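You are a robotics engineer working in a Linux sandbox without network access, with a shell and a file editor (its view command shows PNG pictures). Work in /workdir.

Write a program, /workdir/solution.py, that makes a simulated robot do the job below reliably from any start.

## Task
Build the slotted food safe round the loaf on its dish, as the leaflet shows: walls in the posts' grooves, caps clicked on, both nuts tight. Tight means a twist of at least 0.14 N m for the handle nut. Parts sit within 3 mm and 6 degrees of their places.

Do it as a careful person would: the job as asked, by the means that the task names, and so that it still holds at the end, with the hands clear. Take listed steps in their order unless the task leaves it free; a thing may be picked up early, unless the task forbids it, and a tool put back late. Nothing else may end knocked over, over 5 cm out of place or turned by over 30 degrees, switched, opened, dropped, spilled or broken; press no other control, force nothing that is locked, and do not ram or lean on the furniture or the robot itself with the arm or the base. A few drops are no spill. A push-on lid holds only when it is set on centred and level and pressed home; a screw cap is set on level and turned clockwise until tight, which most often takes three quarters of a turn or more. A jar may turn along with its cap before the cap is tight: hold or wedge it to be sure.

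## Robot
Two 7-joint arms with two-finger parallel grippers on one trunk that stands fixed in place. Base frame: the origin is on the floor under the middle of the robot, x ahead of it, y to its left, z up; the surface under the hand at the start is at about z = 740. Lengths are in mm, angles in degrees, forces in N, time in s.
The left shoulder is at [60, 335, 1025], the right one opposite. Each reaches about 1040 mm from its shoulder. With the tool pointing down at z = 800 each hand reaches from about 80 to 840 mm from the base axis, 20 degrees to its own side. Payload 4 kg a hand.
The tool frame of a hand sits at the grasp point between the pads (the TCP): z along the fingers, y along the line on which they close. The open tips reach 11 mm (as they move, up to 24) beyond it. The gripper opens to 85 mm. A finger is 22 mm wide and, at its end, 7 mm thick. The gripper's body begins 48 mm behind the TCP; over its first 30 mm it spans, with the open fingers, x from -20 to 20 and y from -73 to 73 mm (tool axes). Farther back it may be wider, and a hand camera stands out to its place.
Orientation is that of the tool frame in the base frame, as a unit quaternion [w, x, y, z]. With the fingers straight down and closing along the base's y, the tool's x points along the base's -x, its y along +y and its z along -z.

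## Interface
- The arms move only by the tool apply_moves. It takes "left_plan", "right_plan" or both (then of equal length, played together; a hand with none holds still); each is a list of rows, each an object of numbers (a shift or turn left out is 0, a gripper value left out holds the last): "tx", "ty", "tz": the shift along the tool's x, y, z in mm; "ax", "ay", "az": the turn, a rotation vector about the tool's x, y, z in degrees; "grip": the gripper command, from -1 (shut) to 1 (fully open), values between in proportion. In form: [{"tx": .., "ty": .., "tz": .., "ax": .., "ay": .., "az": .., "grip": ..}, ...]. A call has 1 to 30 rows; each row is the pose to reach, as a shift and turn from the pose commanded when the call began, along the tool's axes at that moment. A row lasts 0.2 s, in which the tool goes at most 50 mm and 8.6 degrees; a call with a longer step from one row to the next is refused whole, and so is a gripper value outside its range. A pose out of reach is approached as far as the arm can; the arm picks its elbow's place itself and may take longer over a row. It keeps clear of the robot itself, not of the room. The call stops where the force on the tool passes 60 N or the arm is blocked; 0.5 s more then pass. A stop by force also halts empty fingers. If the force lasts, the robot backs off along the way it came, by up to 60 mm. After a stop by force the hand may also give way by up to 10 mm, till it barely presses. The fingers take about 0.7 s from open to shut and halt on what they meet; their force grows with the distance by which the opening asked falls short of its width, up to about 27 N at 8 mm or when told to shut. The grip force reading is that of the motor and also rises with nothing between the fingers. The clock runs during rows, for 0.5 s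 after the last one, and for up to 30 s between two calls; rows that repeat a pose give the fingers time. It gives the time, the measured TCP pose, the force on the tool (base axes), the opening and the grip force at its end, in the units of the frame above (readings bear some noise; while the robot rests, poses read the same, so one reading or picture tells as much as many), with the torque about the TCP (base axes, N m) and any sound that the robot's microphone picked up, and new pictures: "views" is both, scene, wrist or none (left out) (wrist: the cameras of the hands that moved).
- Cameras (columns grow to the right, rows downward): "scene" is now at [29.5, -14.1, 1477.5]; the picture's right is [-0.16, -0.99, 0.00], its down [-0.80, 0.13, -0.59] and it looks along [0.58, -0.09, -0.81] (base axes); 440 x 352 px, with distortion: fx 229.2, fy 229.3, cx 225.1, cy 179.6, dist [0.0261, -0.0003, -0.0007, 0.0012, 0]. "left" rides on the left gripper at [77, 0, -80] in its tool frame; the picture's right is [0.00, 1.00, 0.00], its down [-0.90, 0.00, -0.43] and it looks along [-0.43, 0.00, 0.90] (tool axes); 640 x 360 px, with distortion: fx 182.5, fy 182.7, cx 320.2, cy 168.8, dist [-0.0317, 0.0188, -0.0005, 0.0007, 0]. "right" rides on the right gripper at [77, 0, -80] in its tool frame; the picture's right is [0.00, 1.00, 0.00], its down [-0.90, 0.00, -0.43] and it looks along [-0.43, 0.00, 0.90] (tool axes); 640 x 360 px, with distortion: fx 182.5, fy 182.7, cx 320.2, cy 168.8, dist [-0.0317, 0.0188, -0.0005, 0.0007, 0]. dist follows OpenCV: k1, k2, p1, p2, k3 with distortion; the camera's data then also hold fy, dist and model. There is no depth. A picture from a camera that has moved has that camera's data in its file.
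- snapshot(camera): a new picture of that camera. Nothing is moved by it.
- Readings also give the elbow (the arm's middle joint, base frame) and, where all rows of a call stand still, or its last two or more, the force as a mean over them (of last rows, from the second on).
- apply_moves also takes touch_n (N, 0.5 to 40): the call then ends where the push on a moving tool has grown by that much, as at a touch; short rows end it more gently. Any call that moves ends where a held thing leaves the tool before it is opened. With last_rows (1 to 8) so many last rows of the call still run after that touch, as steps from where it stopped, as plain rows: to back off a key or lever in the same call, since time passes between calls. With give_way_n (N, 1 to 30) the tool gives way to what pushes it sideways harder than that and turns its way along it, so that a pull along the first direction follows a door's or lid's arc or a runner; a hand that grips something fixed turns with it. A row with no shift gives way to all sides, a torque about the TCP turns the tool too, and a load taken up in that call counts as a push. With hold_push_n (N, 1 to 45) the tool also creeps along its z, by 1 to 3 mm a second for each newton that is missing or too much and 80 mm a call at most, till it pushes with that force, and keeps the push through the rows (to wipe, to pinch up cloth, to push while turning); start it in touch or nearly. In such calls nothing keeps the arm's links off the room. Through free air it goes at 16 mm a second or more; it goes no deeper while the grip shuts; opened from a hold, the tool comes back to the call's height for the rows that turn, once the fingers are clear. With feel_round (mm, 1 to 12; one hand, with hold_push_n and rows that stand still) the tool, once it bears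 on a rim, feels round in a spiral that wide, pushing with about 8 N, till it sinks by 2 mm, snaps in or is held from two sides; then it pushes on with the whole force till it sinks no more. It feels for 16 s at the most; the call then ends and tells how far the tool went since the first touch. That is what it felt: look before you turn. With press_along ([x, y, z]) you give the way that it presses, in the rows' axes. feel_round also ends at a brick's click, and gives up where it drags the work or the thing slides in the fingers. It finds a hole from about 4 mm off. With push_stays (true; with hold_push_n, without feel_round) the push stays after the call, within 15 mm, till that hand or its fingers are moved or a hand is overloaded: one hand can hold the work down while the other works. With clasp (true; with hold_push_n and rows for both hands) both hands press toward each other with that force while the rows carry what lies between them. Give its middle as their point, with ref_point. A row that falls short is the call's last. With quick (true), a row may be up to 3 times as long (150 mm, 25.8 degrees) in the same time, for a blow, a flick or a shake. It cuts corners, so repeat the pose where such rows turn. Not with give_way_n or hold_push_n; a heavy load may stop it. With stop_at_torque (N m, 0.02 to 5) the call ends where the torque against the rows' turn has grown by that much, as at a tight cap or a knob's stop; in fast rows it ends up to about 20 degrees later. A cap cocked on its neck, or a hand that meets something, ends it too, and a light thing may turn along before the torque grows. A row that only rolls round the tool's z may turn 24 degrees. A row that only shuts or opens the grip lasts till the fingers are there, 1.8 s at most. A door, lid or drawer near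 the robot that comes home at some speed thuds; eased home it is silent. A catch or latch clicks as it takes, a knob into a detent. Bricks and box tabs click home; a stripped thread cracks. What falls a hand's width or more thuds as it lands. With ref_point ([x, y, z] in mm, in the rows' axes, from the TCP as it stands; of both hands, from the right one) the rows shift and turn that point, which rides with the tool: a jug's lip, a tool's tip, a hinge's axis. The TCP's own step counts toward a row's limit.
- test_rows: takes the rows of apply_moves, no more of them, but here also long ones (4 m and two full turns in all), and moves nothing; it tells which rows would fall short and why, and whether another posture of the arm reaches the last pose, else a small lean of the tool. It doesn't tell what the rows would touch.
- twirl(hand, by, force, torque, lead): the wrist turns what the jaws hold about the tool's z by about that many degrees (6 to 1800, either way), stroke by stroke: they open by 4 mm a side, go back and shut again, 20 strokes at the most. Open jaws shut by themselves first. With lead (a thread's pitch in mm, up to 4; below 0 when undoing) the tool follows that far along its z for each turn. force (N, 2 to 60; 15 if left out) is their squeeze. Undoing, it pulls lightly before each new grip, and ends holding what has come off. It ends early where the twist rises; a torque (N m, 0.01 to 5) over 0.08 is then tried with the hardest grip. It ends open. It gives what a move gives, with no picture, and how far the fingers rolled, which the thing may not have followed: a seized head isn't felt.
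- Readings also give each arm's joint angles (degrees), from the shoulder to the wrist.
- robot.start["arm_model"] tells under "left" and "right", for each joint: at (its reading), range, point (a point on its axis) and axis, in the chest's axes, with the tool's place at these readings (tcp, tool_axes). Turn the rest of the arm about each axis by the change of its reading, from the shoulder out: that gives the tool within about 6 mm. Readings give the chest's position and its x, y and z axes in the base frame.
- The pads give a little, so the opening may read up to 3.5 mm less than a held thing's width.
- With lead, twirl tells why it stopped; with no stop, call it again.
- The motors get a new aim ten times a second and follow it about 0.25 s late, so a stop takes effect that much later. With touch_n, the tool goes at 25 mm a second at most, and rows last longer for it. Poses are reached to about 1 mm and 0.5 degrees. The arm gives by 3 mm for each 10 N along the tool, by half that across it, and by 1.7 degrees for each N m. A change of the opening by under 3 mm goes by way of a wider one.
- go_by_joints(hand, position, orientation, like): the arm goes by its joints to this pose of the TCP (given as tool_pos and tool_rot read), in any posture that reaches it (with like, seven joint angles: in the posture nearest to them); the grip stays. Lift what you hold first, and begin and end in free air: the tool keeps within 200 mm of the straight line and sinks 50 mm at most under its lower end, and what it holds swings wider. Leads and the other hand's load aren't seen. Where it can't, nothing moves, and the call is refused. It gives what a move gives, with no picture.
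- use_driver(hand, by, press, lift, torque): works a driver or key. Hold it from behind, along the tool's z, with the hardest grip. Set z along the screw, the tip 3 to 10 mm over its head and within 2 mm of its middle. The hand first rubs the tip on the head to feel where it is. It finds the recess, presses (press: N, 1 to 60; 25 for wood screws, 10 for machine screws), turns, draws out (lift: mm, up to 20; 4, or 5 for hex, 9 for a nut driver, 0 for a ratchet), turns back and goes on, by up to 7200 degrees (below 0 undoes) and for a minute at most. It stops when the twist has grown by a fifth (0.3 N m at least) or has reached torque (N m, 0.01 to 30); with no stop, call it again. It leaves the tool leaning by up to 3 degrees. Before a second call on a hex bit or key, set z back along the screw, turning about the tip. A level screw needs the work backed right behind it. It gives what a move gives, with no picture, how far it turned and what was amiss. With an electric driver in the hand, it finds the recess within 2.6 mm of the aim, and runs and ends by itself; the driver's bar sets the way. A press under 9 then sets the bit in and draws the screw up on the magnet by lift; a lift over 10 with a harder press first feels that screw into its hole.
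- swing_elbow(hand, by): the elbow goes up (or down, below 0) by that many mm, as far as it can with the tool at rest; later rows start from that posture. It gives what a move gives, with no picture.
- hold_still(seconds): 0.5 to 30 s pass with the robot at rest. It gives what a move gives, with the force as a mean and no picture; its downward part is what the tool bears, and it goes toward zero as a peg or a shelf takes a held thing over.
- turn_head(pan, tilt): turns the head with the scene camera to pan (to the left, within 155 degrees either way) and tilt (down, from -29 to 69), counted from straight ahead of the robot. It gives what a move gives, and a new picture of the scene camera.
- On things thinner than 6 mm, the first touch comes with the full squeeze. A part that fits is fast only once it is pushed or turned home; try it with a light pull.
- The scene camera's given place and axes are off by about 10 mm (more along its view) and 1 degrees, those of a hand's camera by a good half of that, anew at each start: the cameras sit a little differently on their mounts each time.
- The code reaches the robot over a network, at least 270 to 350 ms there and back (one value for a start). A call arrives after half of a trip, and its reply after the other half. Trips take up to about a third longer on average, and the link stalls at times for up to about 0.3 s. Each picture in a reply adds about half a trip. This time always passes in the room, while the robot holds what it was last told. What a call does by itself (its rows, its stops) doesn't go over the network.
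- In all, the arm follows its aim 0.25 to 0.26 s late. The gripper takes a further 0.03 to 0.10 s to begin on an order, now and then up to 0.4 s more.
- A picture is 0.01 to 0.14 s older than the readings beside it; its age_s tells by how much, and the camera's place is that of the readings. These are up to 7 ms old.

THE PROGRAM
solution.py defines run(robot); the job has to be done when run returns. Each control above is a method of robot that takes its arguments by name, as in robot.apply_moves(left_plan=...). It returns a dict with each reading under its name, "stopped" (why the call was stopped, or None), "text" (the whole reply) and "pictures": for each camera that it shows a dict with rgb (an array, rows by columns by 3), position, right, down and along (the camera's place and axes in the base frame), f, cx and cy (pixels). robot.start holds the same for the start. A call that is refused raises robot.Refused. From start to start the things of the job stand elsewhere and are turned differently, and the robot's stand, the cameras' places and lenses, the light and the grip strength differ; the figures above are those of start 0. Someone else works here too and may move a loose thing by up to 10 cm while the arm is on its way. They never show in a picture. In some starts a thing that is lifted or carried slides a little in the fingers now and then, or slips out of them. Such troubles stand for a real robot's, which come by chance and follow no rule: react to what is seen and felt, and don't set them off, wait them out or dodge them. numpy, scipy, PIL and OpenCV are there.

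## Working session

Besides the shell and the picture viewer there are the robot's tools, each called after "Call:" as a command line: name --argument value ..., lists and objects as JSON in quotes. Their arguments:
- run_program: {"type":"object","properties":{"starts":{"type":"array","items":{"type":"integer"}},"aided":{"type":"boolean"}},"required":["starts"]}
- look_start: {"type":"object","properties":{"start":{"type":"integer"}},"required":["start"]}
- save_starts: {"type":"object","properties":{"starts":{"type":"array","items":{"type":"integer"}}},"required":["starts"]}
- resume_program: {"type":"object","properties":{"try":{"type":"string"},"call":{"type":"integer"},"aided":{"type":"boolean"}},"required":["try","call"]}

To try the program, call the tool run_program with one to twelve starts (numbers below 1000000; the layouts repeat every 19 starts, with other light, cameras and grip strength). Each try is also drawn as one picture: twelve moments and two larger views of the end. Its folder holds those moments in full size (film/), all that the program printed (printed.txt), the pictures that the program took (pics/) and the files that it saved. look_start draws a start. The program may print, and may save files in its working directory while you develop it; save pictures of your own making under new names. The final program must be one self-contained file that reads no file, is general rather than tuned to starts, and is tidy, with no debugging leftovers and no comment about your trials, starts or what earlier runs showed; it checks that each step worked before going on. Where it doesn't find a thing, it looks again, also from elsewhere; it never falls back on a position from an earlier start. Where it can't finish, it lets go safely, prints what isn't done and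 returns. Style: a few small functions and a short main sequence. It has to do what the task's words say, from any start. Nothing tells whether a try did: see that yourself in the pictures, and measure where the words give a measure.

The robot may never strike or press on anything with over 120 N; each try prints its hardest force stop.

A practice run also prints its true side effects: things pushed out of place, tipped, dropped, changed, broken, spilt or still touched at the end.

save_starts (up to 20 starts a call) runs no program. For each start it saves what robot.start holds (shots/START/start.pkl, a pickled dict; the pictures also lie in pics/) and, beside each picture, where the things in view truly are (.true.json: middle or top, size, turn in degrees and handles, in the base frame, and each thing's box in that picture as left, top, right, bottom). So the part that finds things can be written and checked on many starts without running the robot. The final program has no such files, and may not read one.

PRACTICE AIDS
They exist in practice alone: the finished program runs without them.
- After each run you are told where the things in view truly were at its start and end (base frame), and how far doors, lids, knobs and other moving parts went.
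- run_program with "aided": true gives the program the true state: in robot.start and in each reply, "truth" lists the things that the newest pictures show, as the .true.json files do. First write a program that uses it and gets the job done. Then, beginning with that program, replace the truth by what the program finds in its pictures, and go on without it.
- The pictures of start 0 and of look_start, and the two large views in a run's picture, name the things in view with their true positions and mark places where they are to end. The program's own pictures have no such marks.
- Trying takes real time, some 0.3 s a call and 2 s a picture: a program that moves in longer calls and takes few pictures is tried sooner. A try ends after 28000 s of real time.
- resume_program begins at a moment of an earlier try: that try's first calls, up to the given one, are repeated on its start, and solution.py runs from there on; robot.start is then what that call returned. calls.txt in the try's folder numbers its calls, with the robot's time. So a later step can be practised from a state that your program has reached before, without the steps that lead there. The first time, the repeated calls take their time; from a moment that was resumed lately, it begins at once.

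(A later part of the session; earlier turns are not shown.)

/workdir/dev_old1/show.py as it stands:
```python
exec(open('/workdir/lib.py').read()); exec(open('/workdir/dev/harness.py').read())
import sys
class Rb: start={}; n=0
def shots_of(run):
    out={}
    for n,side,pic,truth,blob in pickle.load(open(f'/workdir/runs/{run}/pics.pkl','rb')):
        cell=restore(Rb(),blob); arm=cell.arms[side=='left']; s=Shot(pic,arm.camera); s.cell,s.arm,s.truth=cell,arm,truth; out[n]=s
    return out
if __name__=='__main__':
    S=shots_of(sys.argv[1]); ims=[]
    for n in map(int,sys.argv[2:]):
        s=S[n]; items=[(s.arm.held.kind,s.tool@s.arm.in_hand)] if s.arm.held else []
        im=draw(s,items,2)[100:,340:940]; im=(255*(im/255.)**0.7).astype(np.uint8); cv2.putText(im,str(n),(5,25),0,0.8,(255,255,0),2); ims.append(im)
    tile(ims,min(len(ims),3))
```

```bash
cd /workdir && cat dev/c_vision.py
```

```text
# ---------------------------------------------------------------- pictures

HAND_CAMERA = pose((77, 0, -80), (0, -25.48, 0)) @ pose(turn=(0, 0, 90))


def ramp(value, low, high):
    return np.clip((value - low) / (high - low), 0, 1).astype(np.float32)


def sample(image, uv):
    uv = np.asarray(uv, np.float32)
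    return cv2.remap(image, uv[..., 0], uv[..., 1], cv2.INTER_LINEAR, borderMode=cv2.BORDER_REPLICATE)


class Camera:
    """What has been learnt of a camera: how it sits on its mount, and its colour cast."""

    def __init__(self):
        self.mount = np.eye(4)
        self.cast = np.zeros(2)


class Shot:
    def __init__(self, picture, camera):
        self.camera = camera
        self.rgb = picture['rgb'].astype(np.float32)
        u, _, v = np.linalg.svd(np.array([picture['right'], picture['down'], picture['along']], float).T)
        self.given = pose(picture['position'])
        self.given[:3, :3] = u @ v
        self.focal = np.array([picture['f'], picture.get('fy', picture['f'])])
        self.centre = np.array([picture['cx'], picture['cy']])
        self.dist = np.array(picture.get('dist', np.zeros(5)), float)
        self.tool = self.given @ inv(HAND_CAMERA)
        self.things = []            # what is known to stand about
        self.colours = {}

    @property
    def place(self):
        return self.given @ self.camera.mount

    def project(self, points, place=None):
        q = carry(inv(self.place if place is None else place), points)
        xy = np.clip(q[..., :2] / np.maximum(q[..., 2:], 1.0), -4, 4)
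        x, y = xy[..., 0], xy[..., 1]
        k1, k2, p1, p2, k3 = self.dist
        r = x * x + y * y
        g = 1 + r * (k1 + r * (k2 + r * k3))
        bent = np.stack([x * g + 2 * p1 * x * y + p2 * (r + 2 * x * x), y * g + p1 * (r + 2 * y * y) + 2 * p2 * x * y], -1)
        return bent * self.focal + self.centre

    def inside(self, uv, margin=1):
        return ((uv >= margin) & (uv <= np.array(self.rgb.shape[1::-1]) - 1 - margin)).all(-1)

    @cached_property
    def ratios(self):
        log = np.log(cv2.GaussianBlur(self.rgb, (0, 0), 0.6) + 8)
        return log[..., [0, 2]] - log[..., [1]]

    def likeness(self, colour):
        """How much each pixel is of a colour, from 0 to 1."""
        key = colour, *self.camera.cast
        if key not in self.colours:
            self.colours[key] = self.colour_map(colour)
        return self.colours[key]

    def colour_map(self, colour):
        red, blue = np.moveaxis(self.ratios - self.camera.cast, -1, 0)
        level = self.rgb.max(-1)
        if colour == 'green':
            return ramp(-red - blue, 0.3, 0.75) * ramp(-red, 0.02, 0.2)
        if colour == 'yellow':
            return ramp(-blue - 2 * red, 0.08, 0.3) * (ramp(-blue, 0.3, 0.5) * 0.6 + ramp(-blue, 0.55, 1.1) * 0.4) * ramp(red, -0.15, 0.0)
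        if colour == 'dark':
            return 1 - ramp(level, 40, 150)
        if colour == 'brown':
            return ramp(red + 0.6 * blue, 0.04, 0.1) * ramp(red, 0.15, 0.3)
        if colour == 'wood':
            return ramp(red, 0.05, 0.15) * ramp(-blue, 0.2, 0.32)
        pale = ramp(blue, -0.36, -0.15) * ramp(red, -0.35, -0.2) * ramp(level, 40, 110)
        if colour == 'rim':
            return pale * ramp(cv2.morphologyEx(np.log(self.rgb.min(-1) + 20), cv2.MORPH_TOPHAT, np.ones((7, 7))), 0.05, 0.4)
        return pale * (0.3 + 0.7 * np.maximum(ramp(red + blue, -0.135, -0.075), ramp(level, 225, 245)))

    def shows(self, points, kind, T):
        """Which points of a part are not hidden by other things."""
        others = [thing for thing in self.things if thing.kind is not kind or norm((thing.at - T)[:3, 3]) > 15]
        return ~np.any([np.zeros(len(points), bool)] + [thing.hides(self.place[:3, 3], carry(T, points)) for thing in others], 0)

    def cover(self, parts):
        """The pixels that these parts hide."""
        mask = np.zeros(self.rgb.shape[:2], np.uint8)
        for part in parts:
            for cloud in [np.vstack(part.kind.pieces)] if part.kind.pieces else []:
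                points = carry(part.at, cloud)
                points = points[carry(inv(self.place), points)[:, 2] > 30]
                if len(points) > 2:
                    cv2.fillConvexPoly(mask, cv2.convexHull(self.project(points).round().astype(np.int32)), 1)
        return cv2.dilate(mask, np.ones((5, 5)))


# ---------------------------------------------------------------- fitting outlines

def outline(shot, cloud, T):
    """Points (in the part's frame) along the outline of a convex piece, with their pixels and outward normals."""
    q = carry(inv(shot.place) @ T, cloud)
    if q[:, 2].min() < 10:
        return np.zeros((0, 3)), np.zeros((0, 2)), np.zeros((0, 2))
    plane = q[:, :2] / q[:, 2:] * shot.focal
    hull = cv2.convexHull(plane.astype(np.float32), returnPoints=False).ravel()
    hull = np.r_[hull, hull[0]]
    run = np.r_[0, np.cumsum(np.linalg.norm(np.diff(plane[hull], axis=0), axis=1) + 1e-9)]
    at = np.linspace(0, run[-1], int(np.clip(run[-1] / 2, 12, 300)), endpoint=False) + 0.01
    side = np.clip(np.searchsorted(run, at) - 1, 0, len(hull) - 2)
    share = ((at - run[side]) / (run[side + 1] - run[side]))[:, None]
    a, b = cloud[hull[side]], cloud[hull[side + 1]]
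    points = a + (b - a) * share
    uv = shot.project(carry(T, points))
    along = shot.project(carry(T, points + (b - a) * 0.01)) - uv
    normal = np.c_[along[:, 1], -along[:, 0]] / (np.linalg.norm(along, axis=1, keepdims=True) + 1e-12)
    keep = shot.inside(uv, 3)
    return points[keep], uv[keep], normal[keep]


def find_edges(shot, likeness, uv, normal, reach):
    """How far along each normal the part ends, and whether such an edge is there at all.

    Within a short reach, a sharp edge also counts where the same colour goes on behind it."""
    t = np.arange(-reach - 3, reach + 3.01, 0.5)
    line = uv[:, None] + normal[:, None] * t[:, None]
    like, rgb = sample(likeness, line), sample(shot.rgb, line)
    rgb -= 0.6 * rgb.mean(-1, keepdims=True)    # so that the edge of a shadow counts for less
    inner, outer = (like[:, :-12] + like[:, 2:-10]) / 2, (like[:, 10:-2] + like[:, 12:]) / 2
    slope = cv2.GaussianBlur(np.linalg.norm(rgb[:, 2:] - rgb[:, :-2], axis=2), (5, 1), 1.0)
    before, here, after = slope[:, 4:-6], slope[:, 5:-5], slope[:, 6:-4]
    step = np.maximum(inner - outer, 0.35 * np.minimum(inner, outer) * (here > 3.5) * (reach <= 3))
    merit = step * np.sqrt(here) * (here >= before) * (here > after) * (1 - 0.3 * (t[6:-6] / reach) ** 2)
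    k = (np.arange(len(uv)), merit.argmax(1))
    shift = 0.25 * (before[k] - after[k]) / np.minimum(before[k] - 2 * here[k] + after[k], -1e-6)
    return t[6:-6][k[1]] + shift, (merit[k] > 0) & (step[k] > 0.25)


def facing(shot, rings, T):
    """Those of a part's rings, on its top or its underside, that the camera looks at."""
    eye = (inv(T) @ shot.place)[:3, 3]
    return [ring for ring in rings if between(eye - ring[0], UP if ring[0, 2] else -UP) < 65]


def match(shot, kind, T, reach):
    """Outline points of a part that meet an edge in the picture, and how many were looked for."""
    traces = [(*outline(shot, cloud, T), sign, dark) for clouds, sign, dark in
              ((kind.pieces, 1, False), (facing(shot, kind.holes, T), -1, False), (facing(shot, kind.sockets, T), 1, True)) for cloud in clouds]
    points, uv, normal, dark = map(np.concatenate, zip(*[(points, uv, normal * sign, np.full(len(uv), dark)) for points, uv, normal, sign, dark in traces]))
    seen = shot.shows(points, kind, T) | (kind is PADS)
    offset, good = np.zeros(len(uv)), np.zeros(len(uv), bool)
    for these, colour in ((seen & ~dark, kind.colour), (seen & dark, 'dark')):
        if these.any():
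            offset[these], good[these] = find_edges(shot, shot.likeness(colour), uv[these], normal[these], reach)
    return points[good], (uv + normal * offset[:, None])[good], normal[good], int(seen.sum())


def tamed(miss, scale):
    """Misses as they count in a sum of squares: large ones hardly more than small ones."""
    return np.sign(miss) * scale * np.sqrt(np.log1p((miss / scale) ** 2))


@dataclass
class Fit:
    at: np.ndarray
    met: int                        # outline points that lie on an edge of a picture
    shown: int                      # outline points in view

    @property
    def share(self):
        return self.met / max(self.shown, 1)

    @property
    def score(self):
        return self.met - (self.shown - self.met) / 2


CLOSE, MEDIUM, WIDE = (3, 2, 1.5), (8, 5, 3, 2, 1.5), (24, 16, 8, 5, 3, 2, 1.5, 1.5)


def fit(shots, kind, T, spread, reaches=MEDIUM, frame=None, riders=(), camera=None):
    """The pose near T at which a part's outline best meets the pictures' edges, looked for within these reaches in turn.

    spread tells how far the pose may be off along and about each axis of frame (the part's own, if left out).
    riders are other parts that move with it, each as its kind and its pose in the part's frame.
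    With camera, that camera's mount is fitted too, with the help of the open pads in its pictures."""
    frame = T if frame is None else frame
    views = [(shot, what, at) for shot in shots for what, at in [(kind, np.eye(4)), *riders]]
    pads = [(shot, PADS, shot.tool) for shot in shots if camera]
    scale = np.r_[spread, (10, 10, 10, 1, 1, 1) if camera else np.zeros(6), 0.3]
    free = scale > 0
    mount = camera.mount if camera else None

    def unpack(x):
        full = np.zeros(13)
        full[free] = x * scale[free]
        if camera:
            camera.mount = mount @ pose(full[6:9], full[9:12])
        return frame @ pose(full[:3], full[3:6]) @ inv(frame) @ T, full[12]

    def misses(x):
        part, swell = unpack(x)
        return np.concatenate([((shot.project(carry(at if what is PADS else part @ at, points)) - uv) * normal).sum(1)
                               + swell * (what is not PADS) for shot, what, at, points, uv, normal, _ in matches])

    x = np.zeros(free.sum())
    for reach in reaches:
        part = unpack(x)[0]
        matches = [(shot, what, at, *match(shot, what, at if what is PADS else part @ at, reach))
                   for shot, what, at in views + (pads if reach < 6 else [])]
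        trust = min(1.0, np.sqrt(30 * len(matches) / (len(misses(x)) + 1)))
        x = least_squares(lambda y: np.r_[trust * tamed(misses(y), max(reach / 4, 0.4)), 0.5 * y], x, max_nfev=8).x
    return Fit(unpack(x)[0], int((np.abs(misses(x)) < 0.8).sum()), sum(shown for *_, shown in matches))


def refit(shots, kind, T, spread, reaches=MEDIUM, **options):
    """The fit near T or, where that is clearly better, one from a wider search."""
    near = fit(shots, kind, T, spread, reaches, **options)
    wide = near if near.share > 0.7 else fit(shots, kind, T, 4 * np.array(spread), WIDE[1:], **options)
    return wide if wide.share > near.share + 0.12 and wide.met > 1.2 * near.met else near


def hollow(shots, kind, T):
    """From -1 to 1: whether the pictures show a dark hole where the part would show one."""
    depths = []
    for shot in shots:
        for hole in facing(shot, [*kind.holes, *kind.sockets], T):
            middle = hole.mean(0)
            *inner, rim = sample(shot.rgb[..., 1] + 10, shot.project(carry(T, [middle + (hole - middle) * size for size in (0.3, 0.65, 1.6)])))
            depths.append(np.log(np.median(rim) / np.percentile(inner, 15)))
    return np.clip(np.mean(depths) / 0.35 - 1, -1, 1) if depths else 0


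def fit_tumbled(shots, kind, T):
    """The best fit of a small round part near T, whichever way up it lies; on its side, it likely points as it does at T."""
    fits = []
    for tilt in (0, *kind.tumbles):
        for yaw in range(0, 360, 60) if tilt % 180 else [0]:
            frame = flat(kind.middle(fits[0].at if fits else T), yaw)
            start = kind.centred(frame @ pose(turn=(0, tilt, 0)))
            free = (0, 12, 20) if tilt % 180 else (0, 0, 0)
            fits.append(fit(shots, kind, start, (6, 6, 6, *free), MEDIUM if fits else WIDE[1:], frame))

    def merit(found):
        axis = found.at[:3, 2]
        stable = not 0.15 < abs(axis[2]) < 0.9999
        return found.score / max(found.shown, 1) + 0.4 * hollow(shots, kind, found.at) + 0.08 * stable + 0.12 * axis[:2] @ T[:2, 2]
    return max(fits, key=merit)


def quarter_turned(shots, kind, T):
    """Of the four quarter turns of a square part, the one at which its marks lie on dark places."""
    turns, dark = [T @ flat((0, 0, 0), yaw) for yaw in (0, 90, 180, 270)], np.zeros(4)
    for shot in shots:
        pits = cv2.morphologyEx(np.log(shot.rgb[..., 1] + 20), cv2.MORPH_BLACKHAT, np.ones((9, 9)))
        uv = np.array([shot.project(carry(turn, kind.marks)) for turn in turns])
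        if shot.inside(uv).all():
            dark += sample(pits, uv).mean(1)
    return turns[dark.argmax()]


def grooved(shots, T):
    """Of the four quarter turns of a standing post, the one at which its grooves stand out from the top face on both sides of them."""
    spots = [[(7.5, aside, POST.size[2]), (aside, 7.5, POST.size[2])] for aside in (0, -5, 5)]

    def contrast(shot, turn):
        groove, *flanks = sample(np.log(shot.rgb + 20), shot.project(carry(turn, spots)))
        return np.linalg.norm(groove - np.clip(groove, np.minimum(*flanks), np.maximum(*flanks)), axis=-1).sum()
    return max((T @ flat((0, 0, 0), yaw) for yaw in (0, 90, 180, 270)), key=lambda turn: sum(contrast(shot, turn) for shot in shots))


def best_views(shots, kind, T, known, count=5):
    """The nearest pictures in which neither the hand nor a known thing hides the part."""
    corners = carry(T, np.vstack(kind.pieces))[None]

    def worth(shot):
        uv, free = shot.project(corners), cv2.blur(shot.rgb.max(-1), (7, 7)) * (1 - shot.cover(known))
        return (shot.inside(uv, 4) & (sample(free, uv) > 50)).mean() ** 2 / norm((shot.place - T)[:3, 3])
    return sorted(shots, key=worth)[-count:]


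# ---------------------------------------------------------------- maps of the table

class Chart:
    """A level grid over the table, onto which pictures are laid."""

    def __init__(self, centre, half, step, level=BOARD):
        self.step, self.level = step, level
        self.xy = np.stack(np.meshgrid(*[c + np.arange(-h, h + step / 2, step) for c, h in zip(centre[:2], half)], indexing='ij'), -1)

    def lay(self, shot, image, z):
        """The picture's values at height z, and where the picture shows that place."""
        uv = shot.project(np.dstack([self.xy, np.full(self.xy.shape[:2], z)]))
        return sample(image, uv), shot.inside(uv)

    def agreed(self, shots, colour, z, known=()):
        """The share of the pictures that show the colour there, of those in which nothing known hides the place."""
        votes = 0
        for shot in shots:
            like = shot.likeness(colour)
            free = 1 - shot.cover(known)
            both, seen = self.lay(shot, np.dstack([like, np.maximum(like, ramp(shot.rgb.max(-1), 50, 80))]) * free[..., None], z)
            votes = votes + both * seen[..., None]
        return votes[..., 0] / (votes[..., 1] + 0.5)

    def stencil(self, patch, yaw, open_back):
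        """Weights that give the mean inside a patch less the mean round it."""
        _, _, length, width, rim = patch
        count = int((np.hypot(length, width) / 2 + 2 * rim) / self.step) + 2
        axis = np.arange(-count, count + 1) * self.step
        local = np.dstack(np.meshgrid(axis, axis, indexing='ij')) @ flat((0, 0, 0), yaw)[:2, :2]
        out = (np.abs(local) - (length / 2, width / 2)).max(-1)
        inner = ramp(-out, -1, 1)
        outer = ramp(out, 1, 3) * (out < rim + 3) * (local[..., 1] < (width / 2 if open_back else np.inf))
        return inner / inner.sum() - outer / outer.sum()

    def search(self, shots, kind, known):
        """The places that look most like the part, best first, as (score, pose)."""
        layers = [self.agreed(shots, colour, self.level + z, known) for colour, z, *_ in kind.patches]
        best, turn = np.zeros(self.xy.shape[:2], np.float32), np.zeros(self.xy.shape[:2])
        for yaw in np.arange(-120, -60, 2) if kind in (LEAFLET, PLANK) else np.arange(0, 180, min(30, 400 / kind.size[0])):
            score = np.min([cv2.filter2D(layer, -1, self.stencil(patch, yaw, kind is LEAFLET))
                            for layer, patch in zip(layers, kind.patches)], 0)
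            turn[score > best], best = yaw, np.maximum(best, score)
        while best.max() > 0.12:
            index = np.unravel_index(best.argmax(), best.shape)
            T = flat((*self.xy[index], self.level), turn[index])
            yield float(best[index]), T
            local = np.abs((self.xy - T[:2, 3]) @ T[:2, :2])
            best[(local < np.multiply(kind.size[:2], 0.9) + 6).all(-1)] = 0


def rough_base(shots):
    return next(Chart((550, 0), (350, 500), 4).search(shots, BASE, []))[1]


def gauge(shots, base):
    """Learns a hand camera's colour cast from the table and its mount from the base. Gives the base's pose."""
    camera = shots[0].camera
    plate, table = Chart(base[:3, 3], (60, 60), 8), Chart(base[:3, 3], (260, 520), 8)
    for chart, z, colour, within in ((plate, BOARD + PLATE, (-0.66, -0.40), 9), (table, TABLE, (-0.08, -0.09), 0.07)):
        laid = [chart.lay(shot, np.dstack([shot.ratios - colour, shot.rgb.max(-1)]), z) for shot in shots]
        casts = np.concatenate([values[seen & (values[..., 2] > 70), :2] for values, seen in laid])
        camera.cast = np.median(casts[np.abs(casts - camera.cast).max(1) < within], 0)
    return fit(shots, BASE, base, BASE.loose, WIDE, camera=camera).at


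def detect(shots, kind, count, chart, known):
    """Fits for up to count parts of a kind, apart from the known ones."""
    start = {LEAFLET: pose((0, -12, -8), (-27, 0, 0)), PLANK: pose((TABLE - BOARD) * UP)}.get(kind, np.eye(4))
    ranked = []
    for score, T in itertools.islice(chart.search(shots, kind, known), count + 2 * (kind in KIT)):
        views = best_views(shots, kind, T, known) if kind in KIT else shots
        found = fit(views, kind, T @ start, kind.loose)
        found.at = quarter_turned(views, kind, found.at) if kind.marks else found.at
        ranked.append((score + found.share / 2, found))
    return [found for _, found in sorted(ranked, key=lambda pair: -pair[0])[:count]]


def detect_fallen(shots, kind, chart, known):
    """Fits for a part that lies or leans anyhow."""
    look, falls = LYING.get(kind, (kind, [(0, 0, 0)]))
    slants = [(0, 0, 0)] + [sign * np.array(slant) for sign in (-1, 1) for slant in ((25, 0, 0), (0, 20, 0), (55, 0, 0), (0, 45, 0))]
    for _, T in itertools.islice(chart.search(shots, look, known), 0 if kind.tumbles else 2):
        views = best_views(shots, kind, kind.centred(T @ pose(turn=falls[0])), known)
        for fall, slant in itertools.product(falls, slants):
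            start = kind.resting(kind.centred(T @ pose(turn=slant) @ pose(turn=fall)), chart.level)
            yield fit(views, kind, start, (15,) * 6, WIDE, flat(kind.middle(start)))
```

```bash
cd /workdir && cat dev/f_cell.py
```

```text
# ---------------------------------------------------------------- the work place

class Cell:
    """The robot and what it knows of the things on the table."""

    def __init__(self, robot):
        self.robot, self.state = robot, robot.start
        self.arms = [Arm(self, 'right'), Arm(self, 'left')]
        self.parts, self.board, self.base = [], None, None
        self.lost = []              # kind and last known place of parts that went missing
        self.spoilt = []            # tool poses at which a grip failed

    def other(self, arm):
        return self.arms[arm is self.arms[0]]

    def loose(self, kind):
        return [part for part in self.parts if part.kind is kind and not part.fitted]

    def fitted(self, kind):
        return [part for part in self.parts if part.kind is kind and part.fitted]

    def near(self, cloud, within, but=()):
        """The distances from the points to the things that may be within so much of them."""
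        low, high, held = cloud.min(0), cloud.max(0), [arm.held for arm in self.arms]
        close = [part for part in self.parts if part not in but and part not in held
                 and norm(part.at[:3, 3] - np.clip(part.at[:3, 3], low, high)) < norm(part.kind.size * np.array([0.5, 0.5, 1])) + within]
        return [part.distance(cloud[cloud[:, 2] < part.top + within], within) for part in close]

    def room(self, poses, points, but=()):
        """The least distance from points riding on these poses to anything that stands about."""
        cloud = np.concatenate([carry(T, points) for T in poses])
        return min([60.0, cloud[:, 2].min() - BOARD] + self.near(cloud, 60, but))

    def settled(self, kind, T):
        """The pose, right way up if either way will do, made level and laid on a surface where it nearly is."""
        T = max(T @ kind.twins, key=lambda twin: round(twin[2, 2], 1))
        axis = max([*T[:3, :3].T, *-T[:3, :3].T], key=lambda axis: axis[2])
        T = turned(T, np.degrees(np.cross(axis, UP)), kind.middle(T)) if between(axis, UP) < 2 else T
        poses = [kind.resting(T, level) for level in (TABLE, BOARD, BOARD + ROOF_TOP)]
        return next((rest for rest in poses if abs((rest - T)[2, 3]) < 2.5), T)

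    def handiest(self, point):
        return min(self.arms, key=lambda arm: abs(norm((point - arm.shoulder)[:2]) - 450))

    def views(self, arm, centre):
        """Pictures of the arm's half of the table, from high and low and from opposite sides."""
        stops = ((-200, 330, 1130, 30), (-200, 110, 1130, 15), (-80, 20, 1020, 15), (-10, 10, 1010, 100), (100, 130, 1130, 180), (100, 380, 1130, 180))
        poses = [pointing_down((centre[0] + x, centre[1] + y * arm.sign, z), yaw * arm.sign) @ pose(-HAND_CAMERA[:3, 3]) for x, y, z, yaw in stops]
        return [arm.look_from(arm.within_reach(T), 85) for T in poses]

    def views_over(self, point, height):
        arm = self.handiest(point)
        return [arm.look_from(T, 85) for T in arm.lookouts(pointing_down((*point[:2], height), yaw_of(arm.tool) + 180), 85)[:3]]

    def survey(self):
        rough = rough_base([Shot(picture, Camera()) for picture in self.state['pictures'].values()])
        for arm in self.arms[::-1]:
            arm.unwind(arm.home).park()
        self.take_stock(rough, [self.views(arm, rough[:2, 3]) for arm in self.arms])

    def take_stock(self, rough, series):
        shots = sum(series, [])
        bases = [gauge(own, rough) for own in series]
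        self.base = quarter_turned(shots, BASE, fit(shots, BASE, bases[0], BASE.loose, (2, 1.5)).at)
        centre = self.base[:2, 3]
        self.parts = [Part(BASE, self.base, True)] + [Part(ROD, self.base @ flat((x, y, 0)), True) for x, y in CORNERS]
        self.board, = [Part(PLANK, found.at) for found in detect(shots, PLANK, 1, Chart(centre, (400, 650), 5), self.parts)]
        self.parts += [Part(LEAFLET, found.at) for found in detect(shots, LEAFLET, 1, Chart(centre + (200, 0), (130, 550), 2), self.parts)]
        for kind, count in KIT.items():
            self.parts += [Part(kind, self.guess(kind, found.at)) for found in detect(shots, kind, count, self.whole_table(), self.parts)]
        self.parts += [Part(STANDS[part.kind.name], flat(part.at[:3, 3], yaw_of(part.at))) for part in self.parts if part.kind.name in STANDS]

    def whole_table(self):
        return Chart(self.board.at[:2, 3] + (50, 0), (320, 600), 2)

    def guess(self, kind, T):
        """The likely pose of a part that was seen from afar."""
        on_board = self.board.distance(np.array([[*T[:2, 3], BOARD - 5]])) < 0
        return kind.resting(T, BOARD if on_board else TABLE) if T[2, 3] < BOARD + 20 else T

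    def lose(self, part, point):
        self.parts.remove(part)
        self.lost.append((part.kind, point))

    def seek(self, kind):
        """Looks for a part that is missing: where it was last, then all over the table."""
        shots = []
        for point in [point for what, point in self.lost if what is kind][-1:]:
            shots = self.views_over(point, np.clip(point[2], BOARD + 170, HIGH))
            if self.discover(kind, shots, Chart(point, (300, 300), 2), 0.4 if kind is LOAF else 0.6):
                return
        self.discover(kind, shots + [shot for arm in self.arms for shot in self.views(arm, self.base[:2, 3])], self.whole_table(), 0.35 if kind is LOAF else 0.45)

    def discover(self, kind, shots, chart, share):
        """Takes note of a part that lies on the chart or on the safe, where none is known or was missed. Tells whether there is one."""
        safe = Chart(self.base[:2, 3], (85, 85), 2, BOARD + (ROOF_TOP if self.fitted(ROOF) else 50))
        alike = [part for part in self.parts if part.kind is LEAFLET or part.kind.colour == kind.colour and part.kind is not BASE]
        missed = [flat(point) for what, point in self.lost if what is kind]

        def possible(T):
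            solid = [part for part in self.parts if part.fitted or part in alike]
            return sum(gap(T, other) < 12 for other in missed) < 3 and min(part.distance(carry(T, kind.skin)) for part in solid) > -4

        fits = [found for chart, known in ((chart, self.parts), (safe, alike))
                for found in [*detect(shots, kind, 3, chart, known), *detect_fallen(shots, kind, chart, known)]]
        for found in sorted(fits, key=lambda found: -found.met / (found.shown + 40)):
            T = self.guess(kind, found.at) if kind.tumbles else self.settled(kind, found.at)
            if found.share > (0.3 if kind.tumbles else share) and possible(T):
                self.parts.append(Part(kind, T))
                return True
        return False

    def guide(self):
        """The part of the safe that is best seen from above, and the other parts that help to place it."""
        guide = (self.fitted(ROOF) + self.fitted(BASE))[0]
        return guide, [(part.kind, inv(guide.at) @ part.at) for part in self.fitted(POST) + self.fitted(WALL) if guide.kind is BASE]

    def track(self, shots):
        """Follows the safe, which slides easily. Tells whether it is about where it was."""
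        guide, riders = self.guide()
        found = refit(shots, guide.kind, guide.at, (1, 1, 0, 0, 0, 0.4), CLOSE, riders=riders)
        if found.shown > 60 and found.share > 0.45:
            self.shift_safe(found.at @ inv(guide.at))
        return found.shown <= 60 or found.share > 0.45

    def find_safe(self):
        """Looks at the safe from several sides, and searches for it if it has been moved. Gives the pictures."""
        shots = self.views_over(self.base[:3, 3], BOARD + 230)
        if not self.track(shots):
            guide, riders = self.guide()
            for shot in shots:
                shot.things = [thing for thing in shot.things if not thing.fitted]
            starts = [moved(guide.at, (x, y, 0)) for x in range(-90, 91, 30) for y in range(-90, 91, 30)]
            found = max((fit(shots, guide.kind, T, (20, 20, 0, 0, 0, 10), WIDE, riders=riders[:4]) for T in starts), key=lambda found: found.score)
            self.shift_safe(found.at @ inv(guide.at))
        return shots

    def shift_safe(self, shift):
        self.base = shift @ self.base
        for part in self.parts:
            if part.fitted:
                part.at = shift @ part.at
```

```bash
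cd /workdir && for s in 152 153 147 160 144 143 161; do echo "#### $s"; awk '/DROP post/,/== DONE post|FAILED post/' runs/043_start$s/log.txt | grep -E '^!!|DISCOVER|TAKE|== DONE|VS post|HEIGHT' | cut -c1-150 | sed -e 's/  */ /g' -e 's/base .*//' | uniq | head -32; done
```

```text
#### 152
!! DROP post [ 623. -244. 976.]
!! TROUBLE in bring dropped ('post', 2)
DISCOVER post 3 cpu 4 nothing
DISCOVER post 15 cpu 7 nothing
 VS post [ 0.1 -0.6 0. 2. 90. 90. ] 
TAKE post right 5.40 grip 0.90 [ 484.2 -107.6 760. ] tilt 90.00 lean 60.00 -> STOP [220. 19. 0. 0. 0. -0.] lean 30.00
HEIGHT 0.27 off [0.05 0.19]
DISCOVER post 3 cpu 7 [601.9 54.1 792.5] tilt 0.00 yaw 0.41
 VS post [-0.1 0.1 0.5 90.4 0. 0. ] 
 VS post [-0.3 0.1 0.5 -0.5 0. 0. ] 
TAKE post right 1.31 grip 0.20 [601.7 54.1 750. ] tilt 0.00 lean 10.00 -> [-75. -75. 12. 0. 0. -0.] lean 10.00
 VS post [ 0.3 -1. -0.5 -0. 0.3 0. ] 
HEIGHT -0.33 off [ 0.15 -0.06]
 VS post [ 0.2 -1.1 0.5 0.3 0. 0. ] 
DISCOVER post 3 cpu 4 [ 601.6 -279.6 802.1] tilt 80.05 yaw -51.27
 VS post None 
!! TROUBLE in sight the post is not where it was seen
DISCOVER post 3 cpu 4 nothing
DISCOVER post 15 cpu 6 nothing
!! TROUBLE in bring a post is nowhere to be seen
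DISCOVER post 3 cpu 4 nothing
DISCOVER post 15 cpu 8 nothing
!! TROUBLE in bring a post is nowhere to be seen
DISCOVER post 3 cpu 4 nothing
DISCOVER post 15 cpu 8 nothing
!! TROUBLE in bring a post is nowhere to be seen
DISCOVER post 3 cpu 5 nothing
DISCOVER post 15 cpu 8 [545.4 -94.6 804.4] tilt 0.00 yaw -179.29
 VS post [ -0.6 0.4 0.4 -89.3 0. 0. ] 
 VS post [-0.4 -0.4 0.7 -0.7 0. 0. ] 
!! TROUBLE in bring no hand gets at the post
 VS post [-0.3 -0.7 0.3 0.1 0. 0. ] 
#### 153
!! DROP post [455. -83. 975.]
!! TROUBLE in bring dropped ('post', 2)
DISCOVER post 3 cpu 4 [ 567.7 -149.2 751.8] tilt 91.67 yaw 114.68
 VS post None 
 VS post [ 0.2 -0.5 0.5 -0.2 0. 0. ] 
TAKE post right 0.45 grip 0.20 [ 337.2 -144.5 750. ] tilt 0.00 lean 10.00 -> [ 75. 75. 12. 0. 0. 180.] lean 10.00
 VS post [ 0.5 -0.6 0.4 -0.7 0.8 1. ] 
HEIGHT 0.01 off [-0.35 0.09]
 VS post [ 0.6 -1. 0.5 -0.6 0. 0. ] 
 VS post None 
!! TROUBLE in bring no hand gets at the post
 VS post None 
!! TROUBLE in bring no hand gets at the post
 VS post None 
!! TROUBLE in bring no hand gets at the post
 VS post None 
!! TROUBLE in bring no hand gets at the post
!! FAILED post no hand gets at the post
#### 147
!! DROP post [424. -93. 976.]
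!! TROUBLE in bring dropped ('post', 2)
DISCOVER post 3 cpu 7 nothing
DISCOVER post 15 cpu 13 [420.9 -94. 732.5] tilt 14.51 yaw 82.82
 VS post None 
 VS post [-0.1 0.4 0.5 -0.1 0. 0. ] 
TAKE post left 0.42 grip 0.00 [336.9 -27.6 750. ] tilt 0.00 lean 0.00 -> [-75. 75. 12. -0. -0. -90.] lean 0.00
 VS post [-0.9 0.8 0.1 0.1 0.1 0. ] 
HEIGHT 0.12 off [-0.11 -0.1 ]
 VS post [0.2 1. 0.5 0.2 0. 0. ] 
 VS post None 
!! TROUBLE in bring no hand gets at the post
 VS post None 
!! TROUBLE in bring no hand gets at the post
 VS post None 
!! TROUBLE in bring no hand gets at the post
 VS post None 
!! TROUBLE in bring no hand gets at the post
!! FAILED post no hand gets at the post
#### 160
!! DROP post [504. -31. 976.]
!! TROUBLE in bring dropped ('post', 2)
DISCOVER post 3 cpu 6 [618.3 58.9 750. ] tilt 90.00 yaw -125.75
 VS post None 
 VS post [-0.4 -0.3 0.5 -0.3 0. 0. ] 
TAKE post right 0.47 grip 0.00 [386.6 -36.3 750. ] tilt 0.00 lean 0.00 -> [ 75. 75. 12. 0. 0. 180.] lean 0.00
 VS post [-0.2 -0.7 0.6 -0.3 0.1 1. ] 
HEIGHT 0.34 off [0.45 0.37]
 VS post [-0.5 -0.7 0.5 -0.4 0. 0. ] 
 VS post None 
!! TROUBLE in bring no hand gets at the post
 VS post None 
!! TROUBLE in bring no hand gets at the post
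 VS post None 
!! TROUBLE in bring no hand gets at the post
 VS post None 
!! TROUBLE in bring no hand gets at the post
!! FAILED post no hand gets at the post
#### 144
!! DROP post [589. -1. 976.]
!! TROUBLE in bring dropped ('post', 2)
DISCOVER post 3 cpu 4 [ 477.8 -147.2 751.2] tilt 90.49 yaw 95.72
 VS post None 
 VS post [0.6 0.4 0.5 0.6 0. 0. ] 
TAKE post left 0.39 grip 0.00 [337.6 -27.6 750. ] tilt 0.00 lean 0.00 -> [-75. 75. 12. -0. -0. -90.] lean 0.00
 VS post [ 0.4 1.3 -1.2 -0.3 0.1 0. ] 
HEIGHT 83.04 off [1.71 0.88]
!! TROUBLE in put the post is not in its place
DISCOVER post 3 cpu 7 [573.7 226. 765.1] tilt 73.27 yaw -174.51
 VS post None 
!! TROUBLE in bring no hand gets at the post
 VS post None 
!! TROUBLE in bring no hand gets at the post
!! TROUBLE in sight the post is not where it was seen
DISCOVER post 3 cpu 7 [610.9 30.1 792.5] tilt 0.00 yaw -121.57
 VS post None 
!! TROUBLE in sight the right hand did not get through: None
!! FAILED post the right hand did not get through: None
#### 143
!! DROP post [377. -46. 977.]
!! TROUBLE in bring dropped ('post', 2)
DISCOVER post 3 cpu 6 [ 373.6 -120.5 760. ] tilt 90.00 yaw 42.06
 VS post [-0.4 0.5 0. -6.9 90. 90. ] 
!! TROUBLE in sight the post is not where it was seen
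DISCOVER post 3 cpu 6 nothing
DISCOVER post 15 cpu 14 [600.4 -22.5 750. ] tilt 90.00 yaw -160.86
 VS post None 
 VS post [ 0.2 0.2 0. -143.1 90. 90. ] 
TAKE post right 4.76 grip 1.20 [ 406.8 -148. 760. ] tilt 90.00 lean 30.00 -> STOP [-160. 20. 0. 0. 0. 60.] lean 60.00
!! TROUBLE in take the fingers met something
 VS post [ 0. -0. 0. -30.2 90. 90. ] 
TAKE post right 5.98 grip 1.20 [ 406.6 -148.3 760. ] tilt 90.00 lean 30.00 -> STOP [-179. -140. 0. 0. 0. 60.] lean 60.00
HEIGHT 0.51 off [-0.02 0.04]
DISCOVER post 3 cpu 8 [ 336. -144.1 792.5] tilt 0.00 yaw 102.51
 VS post [ 0. -0.1 0.5 76.5 0. 0. ] 
 VS post [0.4 0.8 0.5 0. 0. 0. ] 
TAKE post left 0.49 grip 0.20 [ 336.4 -143.2 750. ] tilt 0.00 lean 10.00 -> [-75. 75. 12. -0. -0. -90.] lean 10.00
 VS post [ 0.6 -0. 0.1 -0.1 0.6 1. ] 
HEIGHT -0.09 off [0.75 0.43]
 VS post [-0.5 0.2 0.5 -0.2 0. 0. ] 
 VS post None 
!! TROUBLE in bring no hand gets at the post
!! TROUBLE in sight the post is not where it was seen
DISCOVER post 3 cpu 7 [381.6 110.9 792.5] tilt 0.00 yaw 150.12
 VS post [ 0.6 -0.1 0.5 -89.9 0. 180. ] 
 VS post [ -0.2 -0.1 0.5 -90.3 0. 180. ] 
TAKE post right 0.22 grip 0.00 [380.8 110.9 750. ] tilt 0.00 lean 0.00 -> [ 75. 75. 12. 0. 0. 180.] lean 0.00
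 VS post [ -0. 0. -0.5 -90.2 0.5 180. ] 
HEIGHT -0.19 off [-0.45 0.26]
 VS post [ 0.2 0.1 0.5 -90.4 0. 180. ] 
== DONE post
#### 161
!! DROP post [548. 9. 977.]
!! TROUBLE in bring dropped ('post', 2)
DISCOVER post 3 cpu 4 nothing
DISCOVER post 15 cpu 10 [548.8 6.3 795.7] tilt 0.00 yaw -71.64
 VS post [ 1.8 1.3 -8.3 108.4 0. 0. ] 
 VS post [ 0.3 -0.1 0.5 1.4 0. 0. ] 
TAKE post left 0.18 grip 0.00 [ 287.3 -144.1 750. ] tilt 0.00 lean 0.00 -> [-75. 75. 12. -0. -0. -90.] lean 0.00
 VS post [-0.4 0.3 -0.4 0.8 0.2 0. ] 
HEIGHT -0.72 off [-0.2 0.08]
 VS post [ 0.2 -0.8 0.5 -0.2 0. 0. ] 
!! TROUBLE in sight the post is not where it was seen
DISCOVER post 3 cpu 6 [449.3 10.3 750. ] tilt 90.00 yaw 54.23
 VS post None 
!! TROUBLE in sight the post is not where it was seen
DISCOVER post 3 cpu 5 nothing
DISCOVER post 15 cpu 12 [ 450.3 -148.1 750. ] tilt 90.00 yaw -74.29
 VS post None 
!! TROUBLE in bring no hand gets at the post
!! TROUBLE in sight the post is not where it was seen
DISCOVER post 3 cpu 4 nothing
DISCOVER post 15 cpu 10 [549. 6.5 795.8] tilt 0.00 yaw -71.42
 VS post [ 2. 1.5 -8.2 108.6 0. 0. ] 
 VS post [ 0.6 0.5 -6. 2.2 0. 0. ] 
TAKE post left 0.44 grip 0.00 [547.6 5.5 755.5] tilt 0.00 lean 0.00 -> [ 75. -75. 12. 0. 0. 90.] lean 0.00
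 VS post [ 0. 5.1 -3.6 0.7 10.9 0. ] 
HEIGHT -3.86 off [-0.04 -0.8 ]
 VS post None 
== DONE post
```

```bash
cd /workdir && cat dev/show.py lib.py; echo; awk '/DROP dish/,/FAILED dish/' runs/043_start154/log.txt | grep -E 'VS|fit dish|TOUCH' | cut -c1-200 | sed -e 's/  */ /g' | head -12; echo; awk '/DROP wall \[426/,/FAILED wall/' runs/043_start154/log.txt | grep -E 'VS|fit wall|DISCOVER|look' | cut -c1-170 | sed -e 's/  */ /g' | head -30
```

```text
exec(open('/workdir/lib.py').read()); exec(open('/workdir/dev/harness.py').read())
import sys,re
class Rb: start={}; n=0
def true_of(s,kind,T): return versus(s.truth,kind,T)
def shots_of(run):
    out={}; ops={}; op={}
    for l in open(f'/workdir/runs/{run}/log.txt'):
        m=re.match(r'#(\d+) t\d+ \S+ ([lr]) .* op ([\d.]+)',l)
        if m: op[m[2]]=float(m[3])
        m=re.match(r'#(\d+) look (.)',l)
        if m: ops[int(m[1])]=op.get(m[2],85)
    for n,side,pic,truth,blob in pickle.load(open(f'/workdir/runs/{run}/pics.pkl','rb')):
        if pic['rgb'].ndim<3: pic['rgb']=cv2.imdecode(pic['rgb'],1)
        cell=restore(Rb(),blob); arm=cell.arms[side=='left']; s=Shot(pic,arm.camera); s.cell,s.arm,s.truth=cell,arm,truth; out[n]=s
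        if arm.held: arm.held.at=s.tool@arm.in_hand
        s.things=[Part(p.kind,p.at,p.fitted) for p in cell.parts]+[Part(hand(round(ops.get(n,85))),s.tool)]
    return out
if __name__=='__main__':
    S=shots_of(sys.argv[1]); ims=[]
    for n in map(int,sys.argv[2:]):
        s=S[n]; items=[(s.arm.held.kind,s.tool@s.arm.in_hand)] if s.arm.held else []
        im=draw(s,items,2)[100:,340:940]; im=(255*(im/255.)**0.7).astype(np.uint8); cv2.putText(im,str(n),(5,25),0,0.8,(255,255,0),2); ims.append(im)
    tile(ims,min(len(ims),3))
import glob, pickle, sys, os
exec(''.join(open(f).read() for f in sorted(glob.glob('/workdir/dev/[a-h]_*.py'))))
K = {k.name: k for k in [BASE, LEAFLET, PLANK, ROD, *STANDS.values(), *KIT]}
ALL = sorted(int(f.split('det')[-1][:-3]) for f in glob.glob('/workdir/data/det*.pk'))
def draw(shot, items, k=3):
    """picture turned by 180 degrees, enlarged, with outlines"""
    im = cv2.resize(shot.rgb.clip(0, 255).astype(np.uint8), None, fx=k, fy=k, interpolation=cv2.INTER_CUBIC)
    for kind, T in items:
        for cloud in [*kind.pieces, *kind.holes]:
            for u in outline(shot, cloud, T)[1]:
                cv2.circle(im, tuple(((u + 0.5) * k).astype(int).tolist()), 1, (255, 0, 0), -1)
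    return np.ascontiguousarray(im[::-1, ::-1])
def tile(ims, cols, size=None, out='/workdir/v/a.png'):
    size = size or ims[0].shape[1::-1]
    ims = [cv2.resize(im, size) for im in ims]
    ims += [ims[0] * 0] * (-len(ims) % cols)
    cv2.imwrite(out, np.vstack([np.hstack(ims[i:i + cols]) for i in range(0, len(ims), cols)])[..., ::-1])

 VS dish [ 1. 0.3 -0.5 -0.4 6.6 173. ] base None
 fit dish share 0.79 317 shift [ 0.1 -0.9 0.4] turn [-0.5 -1.5 0.6] at [443. -89.6 757. ] yaw 73.26
 VS dish [ 0.8 -0.5 0.6 0.3 8.1 173. ] base None
#60 t162 apply l 11 {'touch_n': 6} [475.6 -97.9 803.3] F [-1.6 0.1 0.9] M [0.02 0.04 0.05] op 17.00 0.30 stopped in row 10 (left hand): TOUCH e [-0.2 -0.2 0. ] 0.2
 fit dish share 0.80 321 shift [ 0.1 0.1 -0.5] turn [-0.3 -0.8 -0.1] at [443.1 -89.5 757.2] yaw 73.23
 VS dish [ 0.9 -0.4 1.2 0.2 8.9 173. ] base None
#75 t205 apply l 11 {'touch_n': 6} [476.1 -97.8 803.6] F [-0.3 0.2 1.4] M [ 0.06 0.02 -0.01] op 17.40 0.10 stopped in row 10 (left hand): TOUCH e [ 0.6 -0.3 0.1] 0.3
 fit dish share 0.81 316 shift [ 0.2 -0.3 -1.3] turn [-0.2 0.1 -0.1] at [443.3 -89.8 757. ] yaw 73.16
 VS dish [ 1.1 -0.7 0.9 0.2 8.8 173. ] base None
#90 t248 apply l 11 {'touch_n': 6} [476.1 -96.9 803.7] F [-0.4 -0.6 1.2] M [ 0.02 0.02 -0.03] op 17.10 0.20 stopped in row 10 (left hand): TOUCH e [0.5 0.8 0. ] 0.3
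 fit dish share 0.83 314 shift [-0.1 -0.4 -1.5] turn [ 0.2 0.2 -0.4] at [443.2 -90.2 756.5] yaw 72.77
 VS dish [ 0. -0.1 0.8 -0.2 8.5 173. ] base None

#339 look right
#341 look right
#343 look right
#346 look left
#348 look left
#350 look left
DISCOVER wall 3 cpu 4 [450.7 114.4 762.1] tilt 77.20 yaw 11.31
 VS wall None base None
#353 look right
#355 look right
 fit wall share 0.43 405 shift [-0.6 -1.7 -0.8] turn [ 4.8 1.1 -0.3] at [442.3 152.8 752.1] yaw 10.90
 fit wall share 0.43 397 shift [-0.3 -1.8 -0.9] turn [ 4.9 1.5 -0.5] at [442.6 152.8 751.9] yaw 10.77
#357 look right
 fit wall share 0.37 608 shift [-0.4 -0.6 -0.6] turn [2.5 1. 0.8] at [442.5 154. 752.3] yaw 12.11
 fit wall share 0.43 632 shift [ 0.2 -1.2 -0.4] turn [4. 1.3 0. ] at [443.1 153.3 752.4] yaw 11.28
#360 look right
#362 look right
#364 look right
#367 look left
#369 look left
#371 look left
DISCOVER wall 3 cpu 5 [451. 113.4 760. ] tilt 80.79 yaw 11.41
 VS wall None base None
#374 look right
#376 look right
 fit wall share 0.41 410 shift [-0.1 -1.3 -0.5] turn [ 1.2 1. -0.6] at [442.9 152.8 752.8] yaw 10.80
 fit wall share 0.43 411 shift [-0. -1.3 -0.5] turn [ 1.3 1.2 -0.6] at [443. 152.8 752.7] yaw 10.77
#378 look right
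 fit wall share 0.39 636 shift [-0.2 -0.9 0.3] turn [0.7 0.2 0. ] at [442.8 153.2 753.5] yaw 11.40
 fit wall share 0.41 638 shift [ 0.1 -1. -0.1] turn [ 0.7 0.7 -0.2] at [443.1 153.1 753.2] yaw 11.22
```

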